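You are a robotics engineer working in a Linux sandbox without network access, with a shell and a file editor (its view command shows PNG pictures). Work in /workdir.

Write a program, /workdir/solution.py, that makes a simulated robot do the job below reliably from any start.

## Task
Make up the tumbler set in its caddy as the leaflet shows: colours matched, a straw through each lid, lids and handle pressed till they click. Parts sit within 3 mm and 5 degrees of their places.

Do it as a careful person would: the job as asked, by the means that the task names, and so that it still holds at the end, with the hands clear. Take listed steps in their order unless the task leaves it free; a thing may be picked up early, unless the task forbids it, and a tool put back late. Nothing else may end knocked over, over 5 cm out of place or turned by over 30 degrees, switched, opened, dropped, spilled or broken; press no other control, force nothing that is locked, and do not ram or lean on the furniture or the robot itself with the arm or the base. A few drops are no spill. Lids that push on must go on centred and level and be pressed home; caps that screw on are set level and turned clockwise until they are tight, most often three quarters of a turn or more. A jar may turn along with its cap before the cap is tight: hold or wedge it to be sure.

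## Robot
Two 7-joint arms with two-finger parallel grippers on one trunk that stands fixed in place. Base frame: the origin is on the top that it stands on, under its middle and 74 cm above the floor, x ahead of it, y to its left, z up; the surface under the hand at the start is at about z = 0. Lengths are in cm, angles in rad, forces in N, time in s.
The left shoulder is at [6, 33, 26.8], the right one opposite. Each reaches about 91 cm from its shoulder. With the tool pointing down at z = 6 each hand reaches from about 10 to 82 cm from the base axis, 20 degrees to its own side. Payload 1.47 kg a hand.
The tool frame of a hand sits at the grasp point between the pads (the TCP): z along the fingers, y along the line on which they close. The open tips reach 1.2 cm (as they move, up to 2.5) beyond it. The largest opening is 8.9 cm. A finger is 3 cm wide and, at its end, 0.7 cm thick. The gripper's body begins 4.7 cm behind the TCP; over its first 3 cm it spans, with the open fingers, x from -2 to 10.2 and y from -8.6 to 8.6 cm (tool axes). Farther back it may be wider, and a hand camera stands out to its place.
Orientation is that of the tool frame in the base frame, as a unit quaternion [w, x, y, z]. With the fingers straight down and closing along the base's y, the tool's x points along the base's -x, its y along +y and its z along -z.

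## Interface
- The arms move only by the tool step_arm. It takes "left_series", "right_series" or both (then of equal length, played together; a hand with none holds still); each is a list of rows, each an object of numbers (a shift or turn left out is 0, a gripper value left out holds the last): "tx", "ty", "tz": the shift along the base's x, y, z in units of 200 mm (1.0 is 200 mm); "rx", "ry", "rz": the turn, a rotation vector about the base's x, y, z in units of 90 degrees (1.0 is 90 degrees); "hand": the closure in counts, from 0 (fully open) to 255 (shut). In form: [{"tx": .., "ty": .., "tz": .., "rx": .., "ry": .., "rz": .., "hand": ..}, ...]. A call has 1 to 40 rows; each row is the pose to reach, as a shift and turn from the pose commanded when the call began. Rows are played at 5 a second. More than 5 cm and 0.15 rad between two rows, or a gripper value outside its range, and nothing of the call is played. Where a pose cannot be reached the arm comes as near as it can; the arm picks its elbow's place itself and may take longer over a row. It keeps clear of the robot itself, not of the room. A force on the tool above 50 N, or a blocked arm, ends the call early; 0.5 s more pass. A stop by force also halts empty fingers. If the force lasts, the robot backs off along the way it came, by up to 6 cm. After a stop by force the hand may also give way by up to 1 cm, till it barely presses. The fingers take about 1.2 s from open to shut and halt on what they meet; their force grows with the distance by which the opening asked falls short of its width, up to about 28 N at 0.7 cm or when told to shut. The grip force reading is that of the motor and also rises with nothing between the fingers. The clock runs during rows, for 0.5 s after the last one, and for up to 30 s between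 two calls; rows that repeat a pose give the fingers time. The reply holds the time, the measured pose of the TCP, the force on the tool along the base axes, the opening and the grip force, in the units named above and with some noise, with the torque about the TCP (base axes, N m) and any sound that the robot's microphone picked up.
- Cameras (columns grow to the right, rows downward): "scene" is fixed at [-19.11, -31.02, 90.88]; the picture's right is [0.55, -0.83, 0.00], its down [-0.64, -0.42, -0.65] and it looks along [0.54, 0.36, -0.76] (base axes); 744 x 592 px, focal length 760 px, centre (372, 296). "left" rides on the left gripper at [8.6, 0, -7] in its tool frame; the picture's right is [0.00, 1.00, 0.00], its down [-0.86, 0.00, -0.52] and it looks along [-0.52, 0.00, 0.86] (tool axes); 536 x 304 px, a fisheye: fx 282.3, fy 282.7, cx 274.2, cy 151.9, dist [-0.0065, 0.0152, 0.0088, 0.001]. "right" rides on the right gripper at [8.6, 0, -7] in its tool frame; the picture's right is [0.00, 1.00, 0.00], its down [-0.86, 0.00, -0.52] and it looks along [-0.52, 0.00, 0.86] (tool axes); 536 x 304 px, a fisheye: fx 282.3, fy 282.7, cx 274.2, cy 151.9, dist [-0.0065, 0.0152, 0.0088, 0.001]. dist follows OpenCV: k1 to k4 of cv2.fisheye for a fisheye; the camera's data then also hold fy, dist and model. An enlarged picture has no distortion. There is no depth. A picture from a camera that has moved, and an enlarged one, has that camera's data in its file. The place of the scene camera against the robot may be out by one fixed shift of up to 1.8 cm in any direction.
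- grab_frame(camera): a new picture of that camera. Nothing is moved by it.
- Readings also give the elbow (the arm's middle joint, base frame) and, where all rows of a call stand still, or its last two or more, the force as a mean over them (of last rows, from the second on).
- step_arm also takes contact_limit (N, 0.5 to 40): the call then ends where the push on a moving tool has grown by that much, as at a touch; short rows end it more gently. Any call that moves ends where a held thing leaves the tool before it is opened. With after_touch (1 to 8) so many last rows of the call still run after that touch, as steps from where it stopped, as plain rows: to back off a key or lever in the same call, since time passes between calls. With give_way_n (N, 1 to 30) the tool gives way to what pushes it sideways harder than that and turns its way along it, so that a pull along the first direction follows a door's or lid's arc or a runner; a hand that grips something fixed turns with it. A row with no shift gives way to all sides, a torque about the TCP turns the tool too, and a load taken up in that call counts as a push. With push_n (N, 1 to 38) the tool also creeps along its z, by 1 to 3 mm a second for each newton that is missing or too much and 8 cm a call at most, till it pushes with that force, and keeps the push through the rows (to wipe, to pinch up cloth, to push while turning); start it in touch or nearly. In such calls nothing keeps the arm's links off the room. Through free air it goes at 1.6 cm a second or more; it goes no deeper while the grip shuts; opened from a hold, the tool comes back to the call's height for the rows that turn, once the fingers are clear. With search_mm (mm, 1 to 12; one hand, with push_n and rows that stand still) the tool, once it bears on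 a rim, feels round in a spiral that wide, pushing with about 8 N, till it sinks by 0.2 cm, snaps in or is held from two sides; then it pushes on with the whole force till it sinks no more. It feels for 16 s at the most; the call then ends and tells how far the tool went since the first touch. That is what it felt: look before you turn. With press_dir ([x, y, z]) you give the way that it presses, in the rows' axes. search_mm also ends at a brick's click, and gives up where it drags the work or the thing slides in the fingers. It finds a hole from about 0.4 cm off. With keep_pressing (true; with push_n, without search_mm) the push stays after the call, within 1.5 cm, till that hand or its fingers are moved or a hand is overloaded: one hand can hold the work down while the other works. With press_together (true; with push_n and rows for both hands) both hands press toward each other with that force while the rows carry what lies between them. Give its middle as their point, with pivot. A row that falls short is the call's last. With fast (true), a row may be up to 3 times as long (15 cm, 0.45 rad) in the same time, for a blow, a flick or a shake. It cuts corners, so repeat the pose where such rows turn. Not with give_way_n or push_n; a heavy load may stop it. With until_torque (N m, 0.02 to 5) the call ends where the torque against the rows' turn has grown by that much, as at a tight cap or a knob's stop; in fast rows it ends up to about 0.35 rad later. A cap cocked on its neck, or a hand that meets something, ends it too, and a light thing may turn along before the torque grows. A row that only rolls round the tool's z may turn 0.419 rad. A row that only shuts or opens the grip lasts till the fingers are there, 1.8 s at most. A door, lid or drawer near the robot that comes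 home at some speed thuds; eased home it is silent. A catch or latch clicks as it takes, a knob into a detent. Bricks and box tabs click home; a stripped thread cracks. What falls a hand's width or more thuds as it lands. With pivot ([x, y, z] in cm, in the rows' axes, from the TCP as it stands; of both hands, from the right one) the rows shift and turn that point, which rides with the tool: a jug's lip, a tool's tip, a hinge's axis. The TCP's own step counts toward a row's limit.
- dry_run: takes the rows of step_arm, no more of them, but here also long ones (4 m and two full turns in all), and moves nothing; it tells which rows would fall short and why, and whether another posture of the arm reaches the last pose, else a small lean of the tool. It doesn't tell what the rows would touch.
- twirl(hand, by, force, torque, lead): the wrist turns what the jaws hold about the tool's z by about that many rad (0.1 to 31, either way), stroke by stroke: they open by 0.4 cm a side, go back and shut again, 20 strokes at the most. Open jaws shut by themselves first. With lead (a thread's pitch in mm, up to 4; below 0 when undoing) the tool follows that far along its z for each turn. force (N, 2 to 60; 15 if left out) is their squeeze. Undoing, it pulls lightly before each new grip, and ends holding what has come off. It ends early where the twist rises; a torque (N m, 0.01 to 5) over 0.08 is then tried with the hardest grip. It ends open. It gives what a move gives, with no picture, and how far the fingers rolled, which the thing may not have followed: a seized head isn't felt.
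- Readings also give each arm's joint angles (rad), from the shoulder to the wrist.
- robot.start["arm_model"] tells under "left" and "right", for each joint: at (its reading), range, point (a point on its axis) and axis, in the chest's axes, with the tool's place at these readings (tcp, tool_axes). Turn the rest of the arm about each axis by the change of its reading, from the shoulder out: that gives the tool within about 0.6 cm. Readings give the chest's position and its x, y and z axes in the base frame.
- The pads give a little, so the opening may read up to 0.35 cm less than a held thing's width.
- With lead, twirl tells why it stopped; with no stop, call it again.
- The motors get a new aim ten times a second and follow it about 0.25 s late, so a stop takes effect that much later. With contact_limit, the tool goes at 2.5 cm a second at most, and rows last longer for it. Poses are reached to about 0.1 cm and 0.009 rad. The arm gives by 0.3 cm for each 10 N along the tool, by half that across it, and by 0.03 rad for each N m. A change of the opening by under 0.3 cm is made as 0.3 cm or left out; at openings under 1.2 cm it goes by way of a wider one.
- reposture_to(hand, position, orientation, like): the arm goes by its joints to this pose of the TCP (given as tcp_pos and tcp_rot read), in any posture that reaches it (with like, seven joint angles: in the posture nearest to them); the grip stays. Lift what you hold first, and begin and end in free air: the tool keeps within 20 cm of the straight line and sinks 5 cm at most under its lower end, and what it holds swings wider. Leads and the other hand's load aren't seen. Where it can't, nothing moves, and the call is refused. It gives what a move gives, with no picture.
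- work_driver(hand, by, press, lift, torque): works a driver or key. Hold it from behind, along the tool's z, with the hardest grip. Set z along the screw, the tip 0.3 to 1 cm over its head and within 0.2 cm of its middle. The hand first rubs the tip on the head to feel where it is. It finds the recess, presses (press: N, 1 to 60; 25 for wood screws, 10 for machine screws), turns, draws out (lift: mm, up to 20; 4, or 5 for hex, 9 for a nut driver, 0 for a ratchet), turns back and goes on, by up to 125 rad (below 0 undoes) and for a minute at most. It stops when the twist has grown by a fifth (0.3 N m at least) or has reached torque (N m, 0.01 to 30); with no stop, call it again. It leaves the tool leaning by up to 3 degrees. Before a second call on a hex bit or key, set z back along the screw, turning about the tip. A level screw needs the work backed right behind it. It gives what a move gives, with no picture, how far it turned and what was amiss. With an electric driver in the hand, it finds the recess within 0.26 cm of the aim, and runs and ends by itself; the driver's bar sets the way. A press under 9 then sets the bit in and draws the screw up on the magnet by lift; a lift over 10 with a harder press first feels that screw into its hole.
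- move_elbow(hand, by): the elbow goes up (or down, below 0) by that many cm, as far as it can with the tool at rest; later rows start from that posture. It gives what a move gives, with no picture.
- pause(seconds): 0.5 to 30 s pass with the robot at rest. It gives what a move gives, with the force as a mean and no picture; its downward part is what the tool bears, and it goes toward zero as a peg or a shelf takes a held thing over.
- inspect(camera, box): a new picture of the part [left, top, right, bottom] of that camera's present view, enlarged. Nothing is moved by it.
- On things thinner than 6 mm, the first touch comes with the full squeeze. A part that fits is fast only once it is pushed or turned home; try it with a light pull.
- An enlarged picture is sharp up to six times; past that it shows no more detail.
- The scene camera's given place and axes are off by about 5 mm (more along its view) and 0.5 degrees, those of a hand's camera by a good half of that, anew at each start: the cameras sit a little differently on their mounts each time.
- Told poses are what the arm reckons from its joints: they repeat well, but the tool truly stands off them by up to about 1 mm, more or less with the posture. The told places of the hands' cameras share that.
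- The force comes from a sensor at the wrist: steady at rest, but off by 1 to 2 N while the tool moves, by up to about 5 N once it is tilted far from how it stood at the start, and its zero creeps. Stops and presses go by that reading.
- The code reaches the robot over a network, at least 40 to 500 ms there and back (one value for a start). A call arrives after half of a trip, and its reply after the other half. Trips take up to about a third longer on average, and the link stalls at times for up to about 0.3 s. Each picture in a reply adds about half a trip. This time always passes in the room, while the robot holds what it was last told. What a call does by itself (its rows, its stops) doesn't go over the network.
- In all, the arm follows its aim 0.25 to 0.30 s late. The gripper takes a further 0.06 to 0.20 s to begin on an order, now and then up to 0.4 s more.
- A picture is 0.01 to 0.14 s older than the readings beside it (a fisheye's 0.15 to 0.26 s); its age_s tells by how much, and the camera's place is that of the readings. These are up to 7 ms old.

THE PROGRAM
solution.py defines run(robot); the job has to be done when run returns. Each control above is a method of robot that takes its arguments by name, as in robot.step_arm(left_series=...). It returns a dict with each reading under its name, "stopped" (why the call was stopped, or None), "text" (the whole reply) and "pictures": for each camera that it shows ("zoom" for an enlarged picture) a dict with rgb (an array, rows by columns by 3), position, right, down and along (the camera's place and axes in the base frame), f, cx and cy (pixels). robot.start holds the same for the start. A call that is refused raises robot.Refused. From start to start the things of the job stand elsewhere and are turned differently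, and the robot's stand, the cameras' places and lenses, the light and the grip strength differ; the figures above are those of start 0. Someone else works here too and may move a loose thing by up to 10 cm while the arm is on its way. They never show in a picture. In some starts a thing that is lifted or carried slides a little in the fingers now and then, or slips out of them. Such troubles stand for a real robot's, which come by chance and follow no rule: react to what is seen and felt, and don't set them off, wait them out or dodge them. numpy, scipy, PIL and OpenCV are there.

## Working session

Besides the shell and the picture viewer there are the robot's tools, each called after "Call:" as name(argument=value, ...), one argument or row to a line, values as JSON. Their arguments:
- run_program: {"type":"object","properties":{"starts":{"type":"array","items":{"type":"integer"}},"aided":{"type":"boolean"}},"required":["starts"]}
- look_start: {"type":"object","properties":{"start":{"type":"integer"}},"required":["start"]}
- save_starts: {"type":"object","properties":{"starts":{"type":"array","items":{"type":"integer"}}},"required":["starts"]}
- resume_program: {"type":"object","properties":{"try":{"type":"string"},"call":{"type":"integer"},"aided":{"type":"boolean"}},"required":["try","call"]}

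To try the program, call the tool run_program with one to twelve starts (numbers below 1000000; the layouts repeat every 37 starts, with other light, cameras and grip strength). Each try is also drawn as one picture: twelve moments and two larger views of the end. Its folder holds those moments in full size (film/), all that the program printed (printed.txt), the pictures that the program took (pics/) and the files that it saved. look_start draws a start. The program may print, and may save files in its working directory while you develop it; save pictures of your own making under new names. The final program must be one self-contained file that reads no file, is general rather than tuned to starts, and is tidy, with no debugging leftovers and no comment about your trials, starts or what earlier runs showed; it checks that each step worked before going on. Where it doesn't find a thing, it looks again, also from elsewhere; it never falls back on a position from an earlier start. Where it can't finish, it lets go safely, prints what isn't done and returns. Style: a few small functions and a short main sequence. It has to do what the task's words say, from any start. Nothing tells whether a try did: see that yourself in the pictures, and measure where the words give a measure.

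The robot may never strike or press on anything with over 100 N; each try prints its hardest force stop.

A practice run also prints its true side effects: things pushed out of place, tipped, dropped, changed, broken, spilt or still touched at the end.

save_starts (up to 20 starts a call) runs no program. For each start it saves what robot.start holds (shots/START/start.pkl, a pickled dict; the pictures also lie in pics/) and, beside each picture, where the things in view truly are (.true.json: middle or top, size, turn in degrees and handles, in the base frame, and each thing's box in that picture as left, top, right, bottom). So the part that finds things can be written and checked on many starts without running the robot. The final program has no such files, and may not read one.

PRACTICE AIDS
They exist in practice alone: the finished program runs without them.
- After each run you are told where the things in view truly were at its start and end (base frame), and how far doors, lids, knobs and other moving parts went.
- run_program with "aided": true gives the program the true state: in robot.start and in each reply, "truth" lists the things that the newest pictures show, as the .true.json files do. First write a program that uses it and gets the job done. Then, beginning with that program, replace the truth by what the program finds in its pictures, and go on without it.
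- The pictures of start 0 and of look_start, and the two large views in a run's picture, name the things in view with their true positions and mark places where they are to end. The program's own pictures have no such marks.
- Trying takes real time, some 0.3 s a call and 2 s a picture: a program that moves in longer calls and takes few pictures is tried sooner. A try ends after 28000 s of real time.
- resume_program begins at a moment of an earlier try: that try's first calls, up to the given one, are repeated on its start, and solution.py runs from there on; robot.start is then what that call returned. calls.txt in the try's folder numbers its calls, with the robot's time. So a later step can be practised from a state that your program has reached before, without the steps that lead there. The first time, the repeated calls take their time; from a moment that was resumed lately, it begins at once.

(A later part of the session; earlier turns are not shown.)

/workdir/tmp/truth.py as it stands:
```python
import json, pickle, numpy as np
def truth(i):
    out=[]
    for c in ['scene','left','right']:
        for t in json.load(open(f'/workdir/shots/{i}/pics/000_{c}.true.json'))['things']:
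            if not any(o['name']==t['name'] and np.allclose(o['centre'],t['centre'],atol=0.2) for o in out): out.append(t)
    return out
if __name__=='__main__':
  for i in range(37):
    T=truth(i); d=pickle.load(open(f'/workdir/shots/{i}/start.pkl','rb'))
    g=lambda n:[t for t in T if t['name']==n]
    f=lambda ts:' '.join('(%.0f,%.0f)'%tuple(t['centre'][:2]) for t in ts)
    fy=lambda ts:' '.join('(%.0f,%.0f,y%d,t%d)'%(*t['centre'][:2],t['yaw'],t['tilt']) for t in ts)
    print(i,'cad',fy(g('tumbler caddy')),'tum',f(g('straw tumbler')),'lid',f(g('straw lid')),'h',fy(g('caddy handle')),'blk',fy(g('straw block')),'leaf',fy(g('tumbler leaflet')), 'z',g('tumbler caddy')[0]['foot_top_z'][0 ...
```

```bash
cd /workdir; python3 -c "
import cv2, numpy as np
a=cv2.imread('shots/31/pics/000_scene.png')[80:420,350:744]
b=cv2.imread('shots/19/pics/000_scene.png')[0:250,330:724]
cv2.imwrite('tmp/leaf.png',cv2.resize(np.vstack([a,b]),None,fx=3,fy=3,interpolation=cv2.INTER_CUBIC))
"
python3 -c "
import sys; sys.path.insert(0,'tmp')
from truth import *
for i in range(37):
    d=pickle.load(open(f'/workdir/shots/{i}/start.pkl','rb'))
    p=d['pictures']
    print(i,d['left_tcp_pos'],d['left_tcp_rot'],d['right_tcp_pos'],d['right_tcp_rot'],d['chest position'],d['arm_model']['left']['point'][0],d['arm_model']['right']['point'][0],p['scene']['position'],p['scene']['f'],p['scene']['rgb'].shape,p['left']['f'],p['left']['rgb'].shape, p['left'].get('model'),[t['centre'] for t in truth(i) if t['name']=='caddy handle'])
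"
```

```text
0 [36.0, 15.42, 31.74] [0.0, 0.0, 1.0, 0.0] [35.8, -15.87, 36.11] [0.0, 0.0, 1.0, 0.0] [0.0, -0.0, 26.8] [6.0, 33.0, 0.0] [6.0, -33.0, 0.0] [-19.11 -31.02  90.88] 759.6 (592, 744, 3) 282.3 (304, 536, 3) fisheye [[39.2, -22.0, 0.8]]
1 [37.35, 11.76, 32.8] [0.0, 0.0, 1.0, 0.0] [40.43, -22.5, 30.28] [0.001, 0.001, 1.0, 0.0] [-0.01, 0.02, 26.79] [6.0, 33.0, 0.0] [6.0, -33.0, 0.0] [ -0.89 -16.11 101.58] 660.0 (592, 744, 3) 282.3 (304, 536, 3) fisheye [[33.8, -26.3, 4.3]]
2 [38.99, 3.99, 29.05] [0.0, -0.001, 1.0, 0.0] [46.51, -44.39, 25.43] [0.0, 0.001, 1.0, 0.0] [-0.02, -0.0, 26.81] [6.0, 33.0, 0.0] [6.0, -33.0, 0.0] [-10.04   0.45 109.81] 652.0 (592, 744, 3) 282.3 (304, 536, 3) fisheye [[37.5, -36.4, 0.8]]
3 [38.62, -6.62, 31.78] [0.0, 0.0, 1.0, 0.0] [36.94, -52.37, 33.0] [0.0, 0.0, 1.0, 0.0] [0.0, 0.02, 26.8] [6.0, 33.0, 0.0] [6.0, -33.0, 0.0] [ -2.5   -1.79 103.44] 590.5 (592, 744, 3) 282.3 (304, 536, 3) fisheye [[21.2, -15.9, 0.8]]
4 [38.55, -6.86, 35.57] [0.0, 0.0, 1.0, 0.0] [37.7, -52.66, 33.36] [0.0, 0.0, 1.0, 0.0] [-0.01, 0.02, 26.79] [6.0, 33.0, 0.0] [6.0, -33.0, 0.0] [  0.46  -6.04 105.06] 774.2 (592, 744, 3) 282.3 (304, 536, 3) fisheye [[39.8, -33.6, 0.8]]
5 [44.59, 12.32, 26.53] [0.0, 0.001, 1.0, 0.002] [40.54, -22.3, 30.94] [0.001, 0.0, 1.0, 0.0] [0.0, -0.0, 26.79] [6.0, 33.0, 0.0] [6.0, -33.0, 0.0] [  2.12 -30.38 104.03] 687.7 (592, 744, 3) 282.3 (304, 536, 3) fisheye [[22.9, -14.8, 0.8]]
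6 [43.2, 16.66, 27.87] [0.0, 0.0, 1.0, 0.0] [43.4, -33.03, 27.88] [0.0, 0.0, 1.0, 0.0] [0.0, -0.01, 26.79] [6.0, 33.0, 0.0] [6.0, -33.0, 0.0] [ -3.75  -7.21 110.51] 751.1 (592, 744, 3) 282.3 (304, 536, 3) fisheye [[43.3, -17.7, 0.8]]
7 [36.37, 14.53, 33.48] [0.0, 0.0, 1.0, 0.0] [34.34, -18.88, 35.02] [0.001, 0.001, 1.0, 0.0] [-0.02, 0.02, 26.81] [6.0, 33.0, 0.0] [6.0, -33.0, 0.0] [ 1.27  3.83 99.  ] 740.1 (592, 744, 3) 282.3 (304, 536, 3) fisheye [[16.4, -6.9, 0.8]]
8 [44.37, 13.18, 25.52] [0.0, 0.0, 1.0, 0.0] [43.2, -16.88, 27.98] [0.001, -0.001, 1.0, -0.001] [-0.01, 0.01, 26.8] [6.0, 33.0, 0.0] [6.0, -33.0, 0.0] [ 1.64  3.42 99.13] 608.7 (592, 744, 3) 282.3 (304, 536, 3) fisheye [[28.1, -10.2, 0.8]]
9 [38.81, 5.23, 29.22] [0.0, 0.0, 1.0, 0.0] [39.84, -38.45, 28.35] [0.0, 0.0, 1.0, 0.0] [-0.01, -0.01, 26.81] [6.0, 33.0, 0.0] [6.0, -33.0, 0.0] [-10.15   5.59 104.46] 713.1 (592, 744, 3) 282.3 (304, 536, 3) fisheye [[37.1, -26.1, 0.8]]
10 [46.18, -1.23, 30.1] [-0.001, 0.001, 1.0, 0.0] [33.67, -31.88, 34.94] [0.001, 0.002, 1.0, 0.0] [-0.0, 0.01, 26.81] [6.0, 33.0, 0.0] [6.0, -33.0, 0.0] [ -2.68 -18.03  99.71] 698.7 (592, 744, 3) 282.3 (304, 536, 3) fisheye [[10.3, -11.7, 0.8]]
11 [37.14, 12.17, 34.31] [0.0, 0.004, 1.0, 0.0] [66.51, -32.96, 21.63] [0.0, -0.001, 1.0, 0.0] [0.01, 0.01, 26.79] [6.0, 33.0, 0.0] [6.0, -33.0, 0.0] [  5.46 -17.43 106.56] 782.8 (592, 744, 3) 282.3 (304, 536, 3) fisheye [[36.3, -31.2, 0.8]]
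12 [39.02, 2.95, 29.93] [-0.001, 0.0, 1.0, 0.0] [47.02, -43.55, 26.89] [0.0, 0.001, 1.0, 0.001] [-0.0, -0.01, 26.82] [6.0, 33.0, 0.0] [6.0, -33.0, 0.0] [-20.92   7.59 108.02] 585.0 (592, 744, 3) 282.3 (304, 536, 3) fisheye [[42.1, -22.8, 0.8]]
13 [44.04, 14.19, 28.86] [0.0, 0.0, 1.0, 0.0] [41.01, -21.47, 27.61] [0.0, 0.0, 1.0, -0.001] [-0.0, 0.01, 26.79] [6.0, 33.0, 0.0] [6.0, -33.0, 0.0] [-2.33  3.41 98.51] 691.4 (592, 744, 3) 282.3 (304, 536, 3) fisheye [[14.2, -7.1, 0.8]]
14 [38.44, 7.52, 34.48] [-0.001, 0.0, 1.0, 0.001] [33.81, -19.78, 34.61] [0.0, 0.0, 1.0, 0.0] [0.01, -0.01, 26.8] [6.0, 33.0, 0.0] [6.0, -33.0, 0.0] [-0.1  95.69 66.42] 813.3 (592, 744, 3) 282.3 (304, 536, 3) fisheye [[42.9, -29.2, 0.8]]
15 [39.74, 23.68, 30.7] [0.001, 0.0, 1.0, 0.0] [38.22, -8.71, 31.13] [0.001, 0.0, 1.0, 0.0] [0.01, 0.0, 26.79] [6.0, 33.0, 0.0] [6.0, -33.0, 0.0] [  2.75  21.24 102.75] 609.4 (592, 744, 3) 282.3 (304, 536, 3) fisheye [[34.2, 2.7, 0.8]]
16 [35.69, 16.06, 36.06] [0.0, 0.0, 1.0, 0.0] [36.28, -14.94, 31.16] [0.0, 0.001, 1.0, -0.001] [0.0, -0.02, 26.79] [6.0, 33.0, 0.0] [6.0, -33.0, 0.0] [ -5.11 -21.01 115.27] 787.9 (592, 744, 3) 282.3 (304, 536, 3) fisheye [[44.2, -25.2, 0.8]]
17 [43.63, 15.31, 27.17] [0.0, 0.001, 1.0, 0.001] [43.2, -26.61, 33.0] [-0.001, 0.0, 1.0, 0.001] [0.0, -0.0, 26.79] [6.0, 33.0, 0.0] [6.0, -33.0, 0.0] [ -8.08   4.85 104.91] 761.7 (592, 744, 3) 282.3 (304, 536, 3) fisheye [[35.1, -24.0, 0.8]]
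18 [46.14, 3.67, 25.72] [0.0, 0.0, 1.0, 0.0] [42.2, -48.2, 29.35] [0.0, 0.0, 1.0, 0.0] [0.01, 0.01, 26.79] [6.0, 33.0, 0.0] [6.0, -33.0, 0.0] [ -6.46  -4.71 104.51] 813.3 (592, 744, 3) 282.3 (304, 536, 3) fisheye [[31.2, -29.8, 0.8]]
19 [38.19, 8.67, 31.93] [0.0, 0.0, 1.0, 0.0] [41.56, -36.45, 30.3] [0.0, 0.0, 1.0, 0.0] [-0.01, 0.01, 26.8] [6.0, 33.0, 0.0] [6.0, -33.0, 0.0] [  9.11  -5.13 104.45] 728.6 (592, 744, 3) 282.3 (304, 536, 3) fisheye [[43.8, -22.0, 0.8]]
20 [34.86, 17.86, 35.53] [0.0, 0.0, 1.0, 0.0] [43.5, -15.96, 25.79] [0.001, 0.001, 1.0, 0.001] [-0.0, -0.01, 26.78] [6.0, 33.0, 0.0] [6.0, -33.0, 0.0] [ 10.28   4.2  104.98] 682.5 (592, 744, 3) 282.3 (304, 536, 3) fisheye [[42.1, -7.6, 1.0]]
21 [39.57, 24.06, 33.23] [0.0, 0.0, 1.0, -0.001] [44.82, -11.55, 26.79] [0.0, 0.0, 1.0, 0.0] [-0.0, -0.01, 26.79] [6.0, 33.0, 0.0] [6.0, -33.0, 0.0] [  0.7   16.28 101.51] 646.8 (592, 744, 3) 282.3 (304, 536, 3) fisheye [[32.9, 3.0, 0.8]]
22 [45.73, 23.07, 25.39] [0.0, 0.0, 1.0, 0.0] [43.59, -15.59, 25.86] [0.0, 0.0, 1.0, 0.0] [-0.01, 0.01, 26.81] [6.0, 33.0, 0.0] [6.0, -33.0, 0.0] [-6.05 94.18 49.37] 754.1 (592, 744, 3) 282.3 (304, 536, 3) fisheye [[18.8, -14.5, 0.8]]
23 [39.09, -2.44, 35.87] [0.0, -0.001, 1.0, -0.001] [40.96, -49.27, 26.29] [0.0, 0.0, 1.0, 0.0] [-0.01, -0.01, 26.8] [6.0, 33.0, 0.0] [6.0, -33.0, 0.0] [-12.33   4.24 109.54] 780.4 (592, 744, 3) 282.3 (304, 536, 3) fisheye [[37.0, -31.6, 0.8]]
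24 [38.59, 6.67, 34.32] [0.0, 0.0, 1.0, 0.0] [34.8, -30.47, 35.02] [0.0, 0.0, 1.0, 0.0] [0.01, 0.01, 26.79] [6.0, 33.0, 0.0] [6.0, -33.0, 0.0] [ -5.96  -5.01 104.89] 751.4 (592, 744, 3) 282.3 (304, 536, 3) fisheye [[25.2, -34.0, 0.8]]
25 [38.69, 6.15, 34.1] [0.0, 0.0, 1.0, 0.0] [38.55, -25.67, 32.65] [0.0, 0.001, 1.0, 0.0] [0.0, 0.02, 26.8] [6.0, 33.0, 0.0] [6.0, -33.0, 0.0] [-5.02 10.4  99.65] 543.0 (592, 744, 3) 282.3 (304, 536, 3) fisheye [[13.2, -12.0, 0.8]]
26 [48.99, 3.77, 35.63] [0.001, 0.0, 1.0, 0.001] [37.46, -27.19, 32.93] [0.0, 0.0, 1.0, 0.0] [-0.0, 0.01, 26.79] [6.0, 33.0, 0.0] [6.0, -33.0, 0.0] [ -1.58   0.29 103.03] 725.0 (592, 744, 3) 282.3 (304, 536, 3) fisheye [[13.7, -12.7, 0.8]]
27 [36.9, 13.0, 31.28] [0.001, 0.001, 1.0, 0.001] [37.15, -12.12, 39.37] [0.0, 0.0, 1.0, -0.001] [0.01, 0.0, 26.8] [6.0, 33.0, 0.0] [6.0, -33.0, 0.0] [-1.18 80.18 74.92] 678.2 (592, 744, 3) 282.3 (304, 536, 3) fisheye [[30.4, -25.8, 0.8]]
28 [46.31, 23.95, 30.28] [-0.001, -0.002, 1.0, 0.0] [46.08, -17.96, 26.97] [0.002, 0.001, 1.0, -0.001] [0.01, 0.01, 26.8] [6.0, 33.0, 0.0] [6.0, -33.0, 0.0] [ -3.32  -5.45 100.8 ] 693.3 (592, 744, 3) 282.3 (304, 536, 3) fisheye [[37.5, -4.2, 0.8]]
29 [45.48, 8.48, 26.69] [0.0, 0.0, 1.0, 0.0] [50.33, -34.87, 28.54] [0.0, 0.0, 1.0, 0.0] [0.01, 0.02, 26.81] [6.0, 33.0, 0.0] [6.0, -33.0, 0.0] [ -9.23   3.85 108.59] 758.0 (592, 744, 3) 282.3 (304, 536, 3) fisheye [[43.2, -28.7, 0.8]]
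30 [35.0, 17.61, 32.61] [-0.001, 0.0, 1.0, 0.001] [45.07, -10.56, 27.03] [-0.001, -0.001, 1.0, -0.001] [0.0, 0.0, 26.81] [6.0, 33.0, 0.0] [6.0, -33.0, 0.0] [  9.13 -64.79  42.18] 760.5 (592, 744, 3) 282.3 (304, 536, 3) fisheye [[15.8, -13.8, 0.8]]
31 [42.65, 18.04, 25.84] [0.0, 0.0, 1.0, 0.0] [41.02, -21.53, 27.24] [0.001, 0.001, 1.0, 0.001] [0.01, -0.0, 26.79] [6.0, 33.0, 0.0] [6.0, -33.0, 0.0] [-22.74 -41.48  63.67] 813.3 (592, 744, 3) 282.3 (304, 536, 3) fisheye [[45.3, -0.8, 0.8]]
32 [39.59, 24.04, 32.54] [0.0, 0.0, 1.0, 0.001] [55.92, -7.12, 27.07] [0.0, 0.0, 1.0, 0.0] [-0.0, -0.01, 26.8] [6.0, 33.0, 0.0] [6.0, -33.0, 0.0] [ -8.89 -37.41  94.54] 813.3 (592, 744, 3) 282.3 (304, 536, 3) fisheye [[45.6, -17.1, 0.8]]
33 [38.15, 9.1, 35.77] [0.0, -0.002, 1.0, -0.001] [42.25, -18.81, 29.32] [0.0, 0.0, 1.0, 0.001] [0.0, 0.0, 26.81] [6.0, 33.0, 0.0] [6.0, -33.0, 0.0] [-26.21 -40.13  70.86] 813.3 (592, 744, 3) 282.3 (304, 536, 3) fisheye [[44.5, -13.6, 0.8]]
34 [54.98, 2.5, 25.66] [0.0, 0.0, 1.0, 0.0] [45.33, -41.64, 30.53] [0.0, 0.001, 1.0, 0.0] [0.01, -0.01, 26.79] [6.0, 33.0, 0.0] [6.0, -33.0, 0.0] [ 7.24 77.14 46.54] 761.5 (592, 744, 3) 282.3 (304, 536, 3) fisheye [[25.9, -25.4, 0.8]]
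35 [39.03, 3.06, 27.88] [0.0, 0.0, 1.0, 0.0] [37.44, -27.19, 32.37] [0.001, 0.0, 1.0, 0.0] [-0.0, 0.01, 26.8] [6.0, 33.0, 0.0] [6.0, -33.0, 0.0] [-27.39 146.65  74.3 ] 813.3 (592, 744, 3) 282.3 (304, 536, 3) fisheye [[36.4, -12.9, 1.1]]
36 [37.86, 10.12, 32.54] [0.0, 0.0, 1.0, 0.0] [39.81, -23.72, 27.86] [0.001, 0.002, 1.0, 0.0] [0.02, 0.0, 26.78] [6.0, 33.0, 0.0] [6.0, -33.0, 0.0] [  1.7    1.03 116.14] 813.3 (592, 744, 3) 282.3 (304, 536, 3) fisheye [[33.5, -37.1, 0.8]]
```

View /workdir/tmp/leaf.png

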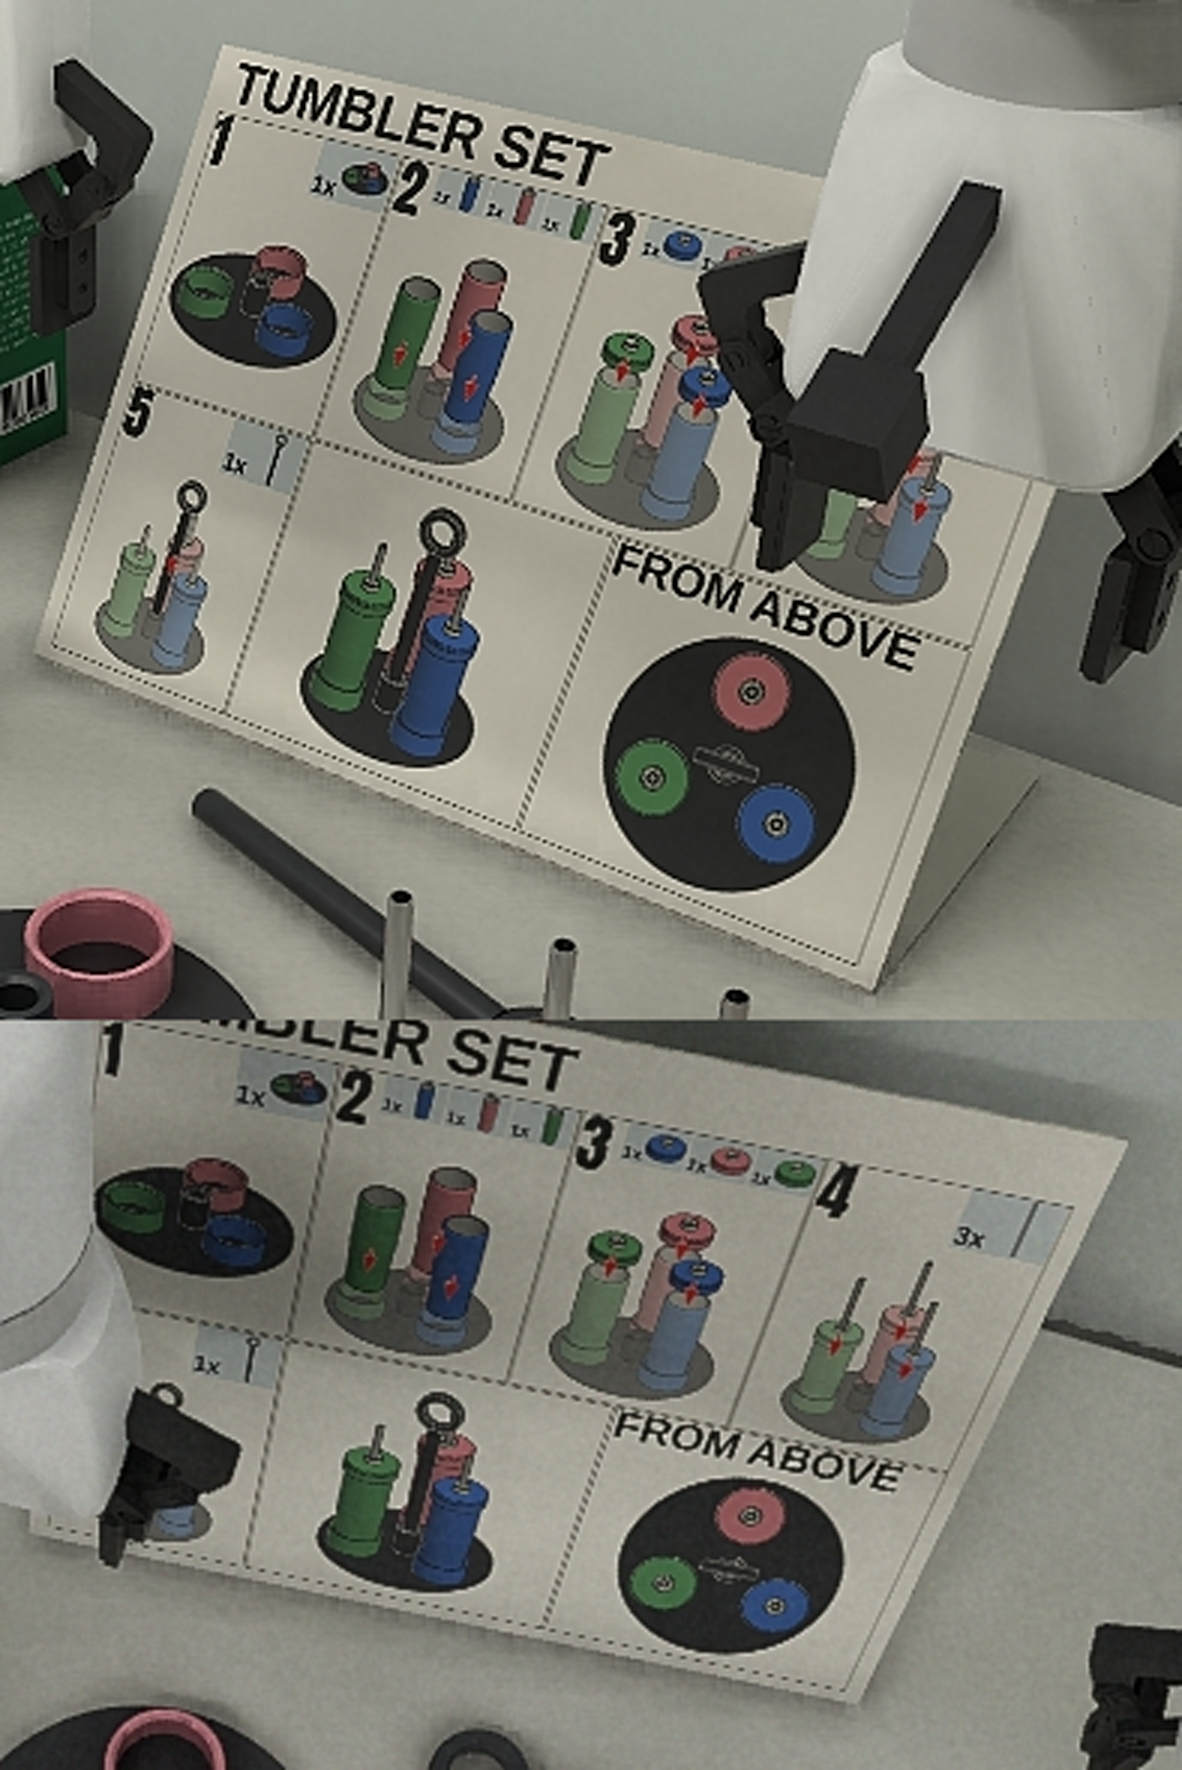

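Call:
look_start(
  start=1,
)

```text
time_s: 0.0
left_tcp_pos: [37.35, 11.76, 32.8]
left_tcp_rot: [0.0, 0.0, 1.0, 0.0]
left_force: [0.0, 0.0, 0.0]
left_ft_torque: [0.0, 0.0, 0.0]
left_finger_gap: 8.89
left_grasp_force: 0.0
left_joint angles: [0.894, -0.353, -0.248, 2.096, -0.087, 1.389, -2.464]
left_elbow: [3.7, 38.01, 56.1]
right_tcp_pos: [40.43, -22.5, 30.28]
right_tcp_rot: [0.001, 0.001, 1.0, 0.0]
right_force: [0.0, 0.0, 0.0]
right_ft_torque: [0.0, 0.0, 0.0]
right_finger_gap: 8.89
right_grasp_force: 0.1
right_joint angles: [1.353, -0.648, -0.798, 2.197, -0.452, 1.443, -2.412]
right_elbow: [6.49, -48.21, 52.4]
chest position: [-0.01, 0.02, 26.79]
chest axes: [[1.0, -0.0002, 0.0], [0.0002, 1.0, 0.0], [0.0, 0.0, 1.0]]
pictures: runs/003_start1/pics/000_scene.png, runs/003_start1/pics/000_right.png, runs/003_start1/pics/000_left.png
```

View /workdir/runs/003_start1/pics/000_scene.png

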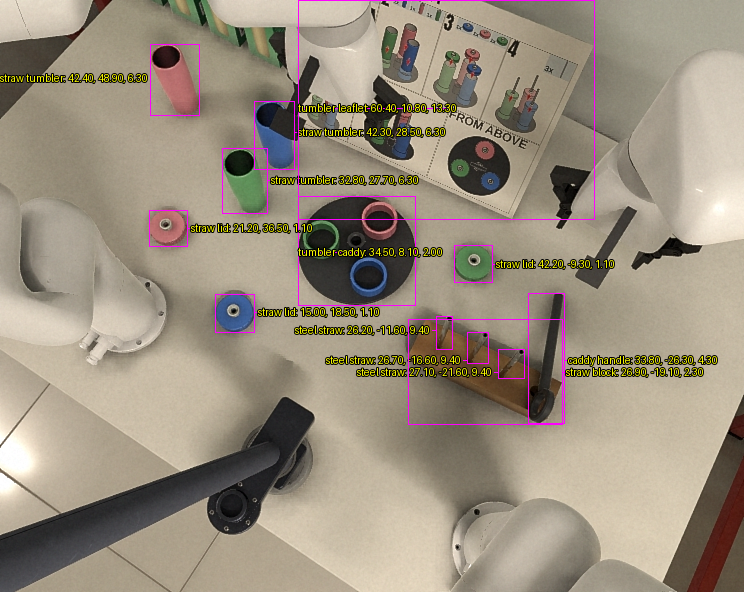

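```bash
cd /workdir; cat > solution.py <<'EOF'
import numpy as np, os, sys, time, pickle
from scipy.spatial.transform import Rotation as Rot

def pose(r, h):
    w,x,y,z = r[h+'_tcp_rot']
    return np.array(r[h+'_tcp_pos']), Rot.from_quat([x,y,z,w])
def down(yaw): return Rot.from_euler('z', yaw, degrees=True)*Rot.from_quat([0,1,0,0])
def rows(r,h,p,R,hand=None):
    p0,R0=pose(r,h); d=np.array(p)-p0; rv=(R*R0.inv()).as_rotvec()
    n=int(max(1,np.ceil(np.linalg.norm(d)/4),np.ceil(np.linalg.norm(rv)/0.13)))
    out=[]
    for i in range(1,n+1):
        s=i/n
        row=dict(zip(('tx','ty','tz','rx','ry','rz'),map(float,np.r_[d*s/20,rv*s/(np.pi/2)])))
        if hand is not None: row['hand']=hand
        out.append(row)
    return out
def run(robot):
    print(os.getcwd(), os.listdir('.'), os.path.exists('/workdir/shots'), sys.version)
    print([a for a in dir(robot) if not a.startswith('_')])
    r=robot.start
    print(r['truth'])
    t=time.time()
    r=robot.step_arm(left_series=rows(r,'left',[24,14.2,20],down(0)))
    print(time.time()-t, r['text'], list(r), list(r['pictures']))
    t=time.time(); g=robot.grab_frame(camera='left'); print(time.time()-t, g['text'], list(g))
    t=time.time(); g=robot.inspect(camera='left',box=[180,0,360,150]); print(time.time()-t,g['text'],{k:(v if k!='rgb' else v.shape) for k,v in g['pictures']['zoom'].items()})
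    g=robot.inspect(camera='left',box=[240,30,300,90]); print(g['text'],{k:(v if k!='rgb' else v.shape) for k,v in g['pictures']['zoom'].items()})
    g=robot.inspect(camera='left',box=[0,0,536,304]); print(g['text'],{k:(v if k!='rgb' else v.shape) for k,v in g['pictures']['zoom'].items()})
    g=robot.inspect(camera='scene',box=[180,340,330,480]); print(g['text'],{k:(v if k!='rgb' else v.shape) for k,v in g['pictures']['zoom'].items()})
    for p in ([16,38,2],[7,21,2],[3,21,2],[10,23,10],[14,41,2],[3,-15,2],[52,55,10]):
        for yaw in (0,90,-90,170):
            t=time.time()
            d=robot.dry_run(left_series=rows(r,'left',p,down(yaw))[-1:]); print(p,yaw,round(time.time()-t,2),d['text'],list(d))
    for hand in (50,100,150,200,230,255,0):
        r=robot.step_arm(left_series=[{'hand':hand}]); print(hand,r['time_s'],r['left_finger_gap'],r['left_grasp_force'], list(r['pictures']))
        if hand in (100,255): robot.grab_frame(camera='left')
EOF
```

```text
(no output)
```

Call:
run_program(
  starts=[0],
  aided=true,
)

```text
start 0: the program ran to its end; ended at 16 s after 43 calls; force stops 0; side effects: none; picture: runs/004_start0/film.png
truly, at the start (base frame, cm): tumbler caddy middle [18.9, 14.2, 2.0], turned -85.0 degrees; straw tumbler middle [42.3, 51.8, 6.3], turned 105.0 degrees; steel straw middle [23.0, -12.5, 9.4], turned -67.0 degrees; straw tumbler middle [24.8, 39.6, 6.3], turned -164.0 degrees; steel straw middle [24.9, -17.1, 9.4], turned -67.0 degrees; straw tumbler middle [28.3, 30.7, 6.3], turned -179.0 degrees; steel straw middle [26.8, -21.7, 9.4], turned -67.0 degrees; straw lid middle [35.9, 2.7, 1.1], turned 173.0 degrees; straw lid middle [50.9, 39.4, 1.1], turned -123.0 degrees; straw lid middle [36.7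, 21.3, 1.1], turned 57.0 degrees; caddy handle middle [39.2, -22.0, 0.8], turned -176.0 degrees; tumbler leaflet middle [61.4, 10.7, 13.3], turned -96.0 degrees; straw block middle [25.8, -19.4, 2.3], turned -67.0 degrees; tumbler box middle [60.9, 42.3, 9.5], turned -90.0 degrees
truly, at the end (base frame, cm): tumbler caddy middle [18.9, 14.2, 2.0], turned -85.0 degrees; straw tumbler middle [42.3, 51.8, 6.3], turned 105.0 degrees; steel straw middle [23.0, -12.5, 9.4], turned -67.0 degrees; straw tumbler middle [24.8, 39.6, 6.3], turned -164.0 degrees; steel straw middle [24.9, -17.1, 9.4], turned -67.0 degrees; straw tumbler middle [28.3, 30.7, 6.3], turned -179.0 degrees; steel straw middle [26.8, -21.7, 9.4], turned -67.0 degrees; straw lid middle [35.9, 2.7, 1.1], turned 173.0 degrees; straw lid middle [50.9, 39.4, 1.1], turned -123.0 degrees; straw lid middle [36.7, 21.3, 1.1], turned 57.0 degrees; caddy handle middle [39.2, -22.0, 0.8], turned -176.0 degrees; straw block middle [25.8, -19.4, 2.3], turned -67.0 degrees; tumbler leaflet middle [61.4, 10.7, 13.3], turned -96.0 degrees
nd (1 is at the shoulder); short by 2.7 cm and 0.401 rad; no clear posture reaches the last pose from here) ['stopped', 'text', 'left hand would fall short', 'truth', 'pictures']
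[14, 41, 2] 0 0.22 left hand would fall short: row 1 (row 1: the arm would meet the robot's body; short by 19.3 cm and 0.0 rad; no clear posture reaches the last pose from here) ['stopped', 'text', 'left hand would fall short', 'truth', 'pictures']
[14, 41, 2] 90 0.23 left hand would fall short: row 1 (row 1: the arm would meet the robot's body; short by 17.4 cm and 0.803 rad; no clear posture reaches the last pose from here; it does with the tool turned by [-0.192, 0.192, 0.0] rad about the base axes) ['stopped', 'text', 'left hand would fall short', 'truth', 'pictures']
[14, 41, 2] -90 0.24 left hand would fall short: row 1 (row 1: the arm would meet the robot's body; short by 21.8 cm and 1.012 rad; no clear posture reaches the last pose from here; it does with the tool turned by [-0.262, 0.0, 0.0] rad about the base axes) ['stopped', 'text', 'left hand would fall short', 'truth', 'pictures']
[14, 41, 2] 170 0.34 left hand would fall short: row 1 (row 1: the arm would meet the robot's body; short by 19.3 cm and 1.693 rad; no clear posture reaches the last pose from here) ['stopped', 'text', 'left hand would fall short', 'truth', 'pictures']
[3, -15, 2] 0 0.1 every row is in reach ['stopped', 'text', 'every row is in reach', 'truth', 'pictures']
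[3, -15, 2] 90 0.23 every row is in reach ['stopped', 'text', 'every row is in reach', 'truth', 'pictures']
[3, -15, 2] -90 0.1 every row is in reach ['stopped', 'text', 'every row is in reach', 'truth', 'pictures']
[3, -15, 2] 170 0.11 every row is in reach ['stopped', 'text', 'every row is in reach', 'truth', 'pictures']
[52, 55, 10] 0 0.1 every row is in reach ['stopped', 'text', 'every row is in reach', 'truth', 'pictures']
[52, 55, 10] 90 0.11 every row is in reach ['stopped', 'text', 'every row is in reach', 'truth', 'pictures']
[52, 55, 10] -90 0.27 left hand would fall short: row 1 (row 1: joint 2, 7 at its end (1 is at the shoulder); short by 22.4 cm and 0.698 rad; another posture of the arm reaches the last pose) ['stopped', 'text', 'left hand would fall short', 'truth', 'pictures']
[52, 55, 10] 170 0.11 every row is in reach ['stopped', 'text', 'every row is in reach', 'truth', 'pictures']
50 7.1 7.21 0.1 []
100 8.6 5.4 0.2 []
150 10.0 3.69 0.1 []
200 11.3 1.88 0.1 []
230 12.3 0.8 0.0 []
255 13.6 0.0 22.9 []
0 15.8 8.88 0.2 []
```

```bash
cd /workdir; ls -R runs/004_start0; cut -c1-420 runs/004_start0/printed.txt | head -90; head -5 runs/004_start0/calls.txt | cut -c1-300
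```

```text
runs/004_start0:
calls.txt
film
film.png
pics
printed.txt
solution.py

runs/004_start0/film:
00_0s.png
01_0s.png
02_5s.png
03_5s.png
04_5s.png
05_10s.png
06_10s.png
07_16s.png
08_16s.png
09_16s.png
10_16s.png
11_16s.png

runs/004_start0/pics:
000_left.json
000_left.png
000_right.json
000_right.png
000_scene.json
000_scene.png
002_left.json
002_left.png
003_zoom.json
003_zoom.png
004_zoom.json
004_zoom.png
005_zoom.json
005_zoom.png
006_zoom.json
006_zoom.png
038_left.json
038_left.png
044_left.json
044_left.png
/workdir/runs/004_start0 ['.link', 'solution.py', 'printed.txt', 'pics'] True 3.13.15 (main, Aug  5 2026, 12:25:43) [GCC 15.3.0]
['Refused', 'start']
[{'name': 'tumbler caddy', 'centre': [18.9, 14.2, 2.0], 'size': [19.2, 19.2, 4.0], 'yaw': -85.0, 'tilt': 0, 'foot_top_z': [0.0, 4.0]}, {'name': 'straw tumbler', 'centre': [42.3, 51.8, 6.3], 'size': [5.0, 5.0, 12.5], 'yaw': 105.0, 'tilt': 0, 'foot_top_z': [0.0, 12.5]}, {'name': 'steel straw', 'centre': [23.0, -12.5, 9.4], 'size': [0.8, 0.8, 17.5], 'yaw': -67.0, 'tilt': 0, 'foot_top_z': [0.6, 18.1]}, {'name': 'straw tu
0.8934800624847412 time_s: 1.6
left_tcp_pos: [23.98, 14.14, 19.98]
left_tcp_rot: [0.001, -0.001, 1.0, 0.0]
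left_force: [0.4, 0.0, 0.0]
left_ft_torque: [0.0, 0.06, -0.02]
left_finger_gap: 8.88
left_grasp_force: 0.1
left_joint angles: [1.079, -0.763, -0.241, 2.74, -0.183, 1.155, -2.162]
left_elbow: [-0.68, 48.21, 51.5]
right_tcp_pos: [35.8, -15.87, 36.11]
right_tcp_rot: [0.0, 0.0, 1.0, 0.0]
right_force: [0.0, -0.3, -0.1]
right_ft_torque: [0.05, 0.0, 0.0]
right_finger_gap: 8.88
right_grasp_force: 0.0
right_joint angles: [1.124, -0.51, -0.442, 2.084, -0.211, 1.527, -2.4]
right_elbow: [3.61, -43.11, 54.72]
left joints allow a turn about the tool's z of: [1.92, -6.283]
chest position: [0.0, -0.0, 26.8]
chest axes: [[1.0, 0.0, 0.0], [0.0, 1.0, 0.0], [0.0, 0.0, 1.0]] ['stopped', 'text', 'time_s', 'left_tcp_pos', 'left_tcp_rot', 'left_force', 'left_ft_torque', 'left_finger_gap', 'left_grasp_force', 'left_joint angles', 'left_elbow', 'right_tcp_pos', 'right_tcp_rot', 'right_force', 'right_ft_torque', 'right_finger_gap', 'right_grasp_force', 'right_joint angles', 'right_elbow', "left joints allow a turn about the tool's
0.7434773445129395 taken ['stopped', 'text', 'taken', 'truth', 'pictures']
0.5630598068237305 2.58 times; it has an f, cx and cy of its own {'position': array([15.41, 14.2 , 26.9 ]), 'right': array([1.9e-03, 1.0e+00, 6.0e-04]), 'down': array([ 0.8554, -0.0019,  0.518 ]), 'along': array([ 5.180e-01, -5.000e-04, -8.554e-01]), 'f': 728.2, 'cx': 281.4, 'cy': 496.9, 'age_s': 0.187, 'rgb': (536, 536, 3)}
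7.08 times; it has an f, cx and cy of its own {'position': array([15.42, 14.2 , 26.91]), 'right': array([1.7e-03, 1.0e+00, 5.0e-04]), 'down': array([ 0.8557, -0.0017,  0.5175]), 'along': array([ 5.175e-01, -4.000e-04, -8.556e-01]), 'f': 1999.6, 'cx': 300.0, 'cy': 953.2, 'age_s': 0.167, 'rgb': (536, 536, 3)}
0.61 times; it has an f, cx and cy of its own {'position': array([15.43, 14.2 , 26.91]), 'right': array([1.6e-03, 1.0e+00, 6.0e-04]), 'down': array([ 0.8558, -0.0016,  0.5174]), 'along': array([ 5.174e-01, -4.000e-04, -8.557e-01]), 'f': 171.2, 'cx': 279.5, 'cy': 267.7, 'age_s': 0.18, 'rgb': (536, 536, 3)}
4.23 times; it has an f, cx and cy of its own {'position': array([-19.11, -31.02,  90.88]), 'right': array([ 0.5521, -0.8338,  0.    ]), 'down': array([-0.6357, -0.4209, -0.647 ]), 'along': array([ 0.5395,  0.3572, -0.7625]), 'f': 3212.0, 'cx': 866.7, 'cy': -186.1, 'age_s': 0.029, 'rgb': (592, 744, 3)}
[16, 38, 2] 0 0.26 left hand would fall short: row 1 (row 1: the arm would meet the robot's body; short by 16.0 cm and 0.0 rad; no clear posture reaches the last pose from here; it does with the tool turned by [-0.524, 0.0, 0.0] rad about the base axes) ['stopped', 'text', 'left hand would fall short', 'truth', 'pictures']
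[16, 38, 2] 90 0.26 left hand would fall short: row 1 (row 1: the arm would meet the robot's body; short by 14.5 cm and 0.733 rad; no clear posture reaches the last pose from here) ['stopped', 'text', 'left hand would fall short', 'truth', 'pictures']
[16, 38, 2] -90 0.25 left hand would fall short: row 1 (row 1: the arm would meet the robot's body; short by 18.6 cm and 0.942 rad; no clear posture reaches the last pose from here) ['stopped', 'text', 'left hand would fall short', 'truth', 'pictures']
[16, 38, 2] 170 0.34 left hand would fall short: row 1 (row 1: joint 2, 4 at its end (1 is at the shoulder); short by 13.0 cm and 1.239 rad; no clear posture reaches the last pose from here) ['stopped', 'text', 'left hand would fall short', 'truth', 'pictures']
[7, 21, 2] 0 0.22 left hand would fall short: row 1 (row 1: joint 2, 4 at its end (1 is at the shoulder); short by 8.2 cm and 0.0 rad; no clear posture reaches the last pose from here) ['stopped', 'text', 'left hand would fall short', 'truth', 'pictures']
[7, 21, 2] 90 0.24 left hand would fall short: row 1 (row 1: joint 2, 4 at its end (1 is at the shoulder); short by 8.3 cm and 0.506 rad; no clear posture reaches the last pose from here; it does with the tool turned by [0.0, 0.262, 0.0] rad about the base axes) ['stopped', 'text', 'left hand would fall short', 'truth', 'pictures']
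[7, 21, 2] -90 0.27 left hand would fall short: row 1 (row 1: the arm would meet the robot's body; short by 12.3 cm and 0.75 rad; no clear posture reaches the last pose from here; it does with the tool turned by [0.524, 0.0, 0.0] rad about the base axes) ['stopped', 'text', 'left hand would fall short', 'truth', 'pictures']
[7, 21, 2] 170 0.36 left hand would fall short: row 1 (row 1: joint 2, 4 at its end (1 is at the shoulder); short by 8.2 cm and 0.942 rad; no clear posture reaches the last pose from here) ['stopped', 'text', 'left hand would fall short', 'truth', 'pictures']
[3, 21, 2] 0 0.21 left hand would fall short: row 1 (row 1: joint 2, 4 at its end (1 is at the shoulder); short by 10.2 cm and 0.0 rad; no clear posture reaches the last pose from here) ['stopped', 'text', 'left hand would fall short', 'truth', 'pictures']
[3, 21, 2] 90 0.24 left hand would fall short: row 1 (row 1: joint 2, 4 at its end (1 is at the shoulder); short by 10.2 cm and 0.559 rad; no clear posture reaches the last pose from here; it does with the tool turned by [0.0, -0.262, 0.0] rad about the base axes) ['stopped', 'text', 'left hand would fall short', 'truth', 'pictures']
[3, 21, 2] -90 0.24 left hand would fall short: row 1 (row 1: the arm would meet the robot's body; short by 14.3 cm and 0.785 rad; no clear posture reaches the last pose from here; it does with the tool turned by [0.524, 0.0, 0.0] rad about the base axes) ['stopped', 'text', 'left hand would fall short', 'truth', 'pictures']
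[3, 21, 2] 170 0.33 left hand would fall short: row 1 (row 1: joint 2, 4 at its end (1 is at the shoulder); short by 10.1 cm and 1.047 rad; no clear posture reaches the last pose from here) ['stopped', 'text', 'left hand would fall short', 'truth', 'pictures']
[10, 23, 10] 0 0.19 left hand would fall short: row 1 (row 1: joint 4 at its end (1 is at the shoulder); short by 3.5 cm and 0.0 rad; no clear posture reaches the last pose from here) ['stopped', 'text', 'left hand would fall short', 'truth', 'pictures']
[10, 23, 10] 90 0.27 left hand would fall short: row 1 (row 1: joint 2, 4 at its end (1 is at the shoulder); short by 2.8 cm and 0.209 rad; no clear posture reaches the last pose from here; it does with the tool turned by [0.192, 0.192, 0.0] rad about the base axes) ['stopped', 'text', 'left hand would fall short', 'truth', 'pictures']
[10, 23, 10] -90 0.27 left hand would fall short: row 1 (row 1: the arm would meet the robot's body; short by 8.1 cm and 0.663 rad; no clear posture reaches the last pose from here; it does with the tool turned by [0.367, 0.367, 0.0] rad about the base axes) ['stopped', 'text', 'left hand would fall short', 'truth', 'pictures']
[10, 23, 10] 170 0.41 left hand would fall short: row 1 (row 1: joint 2, 4 at its end (1 is at the shoulder); short by 2.7 cm and 0.401 rad; no clear posture reaches the last pose from here) ['stopped', 'text', 'left hand would fall short', 'truth', 'pictures']
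[14, 41, 2] 0 0.22 left hand would fall short: row 1 (row 1: the arm would meet the robot's body; short by 19.3 cm and 0.0 rad; no clear posture reaches the last pose from here) ['stopped', 'text', 'left hand would fall short', 'truth', 'pictures']
[14, 41, 2] 90 0.23 left hand would fall short: row 1 (row 1: the arm would meet the robot's body; short by 17.4 cm and 0.803 rad; no clear posture reaches the last pose from here; it does with the tool turned by [-0.192, 0.192, 0.0] rad about the base axes) ['stopped', 'text', 'left hand would fall short', 'truth', 'pictures']
[14, 41, 2] -90 0.24 left hand would fall short: row 1 (row 1: the arm would meet the robot's body; short by 21.8 cm and 1.012 rad; no clear posture reaches the last pose from here; it does with the tool turned by [-0.262, 0.0, 0.0] rad about the base axes) ['stopped', 'text', 'left hand would fall short', 'truth', 'pictures']
[14, 41, 2] 170 0.34 left hand would fall short: row 1 (row 1: the arm would meet the robot's body; short by 19.3 cm and 1.693 rad; no clear posture reaches the last pose from here) ['stopped', 'text', 'left hand would fall short', 'truth', 'pictures']
[3, -15, 2] 0 0.1 every row is in reach ['stopped', 'text', 'every row is in reach', 'truth', 'pictures']
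[3, -15, 2] 90 0.23 every row is in reach ['stopped', 'text', 'every row is in reach', 'truth', 'pictures']
[3, -15, 2] -90 0.1 every row is in reach ['stopped', 'text', 'every row is in reach', 'truth', 'pictures']
[3, -15, 2] 170 0.11 every row is in reach ['stopped', 'text', 'every row is in reach', 'truth', 'pictures']
[52, 55, 10] 0 0.1 every row is in reach ['stopped', 'text', 'every row is in reach', 'truth', 'pictures']
[52, 55, 10] 90 0.11 every row is in reach ['stopped', 'text', 'every row is in reach', 'truth', 'pictures']
[52, 55, 10] -90 0.27 left hand would fall short: row 1 (row 1: joint 2, 7 at its end (1 is at the shoulder); short by 22.4 cm and 0.698 rad; another posture of the arm reaches the last pose) ['stopped', 'text', 'left hand would fall short', 'truth', 'pictures']
[52, 55, 10] 170 0.11 every row is in reach ['stopped', 'text', 'every row is in reach', 'truth', 'pictures']
50 7.1 7.21 0.1 []
100 8.6 5.4 0.2 []
150 10.0 3.69 0.1 []
200 11.3 1.88 0.1 []
230 12.3 0.8 0.0 []
255 13.6 0.0 22.9 []
0 15.8 8.88 0.2 []
1 1.6 s step_arm
2 1.8 s grab_frame
3 1.9 s inspect
4 2.1 s inspect
5 2.3 s inspect
```

```bash
cd /workdir; python3 -c "
import cv2, numpy as np
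d='runs/004_start0/pics/'
a=[cv2.imread(d+n) for n in ['002_left.png','038_left.png','044_left.png']]
b=[cv2.imread(d+n) for n in ['003_zoom.png','004_zoom.png','005_zoom.png']]
cv2.imwrite('tmp/v.png',np.vstack([np.hstack(a),np.hstack(b)]))
"
```

```text
(no output)
```

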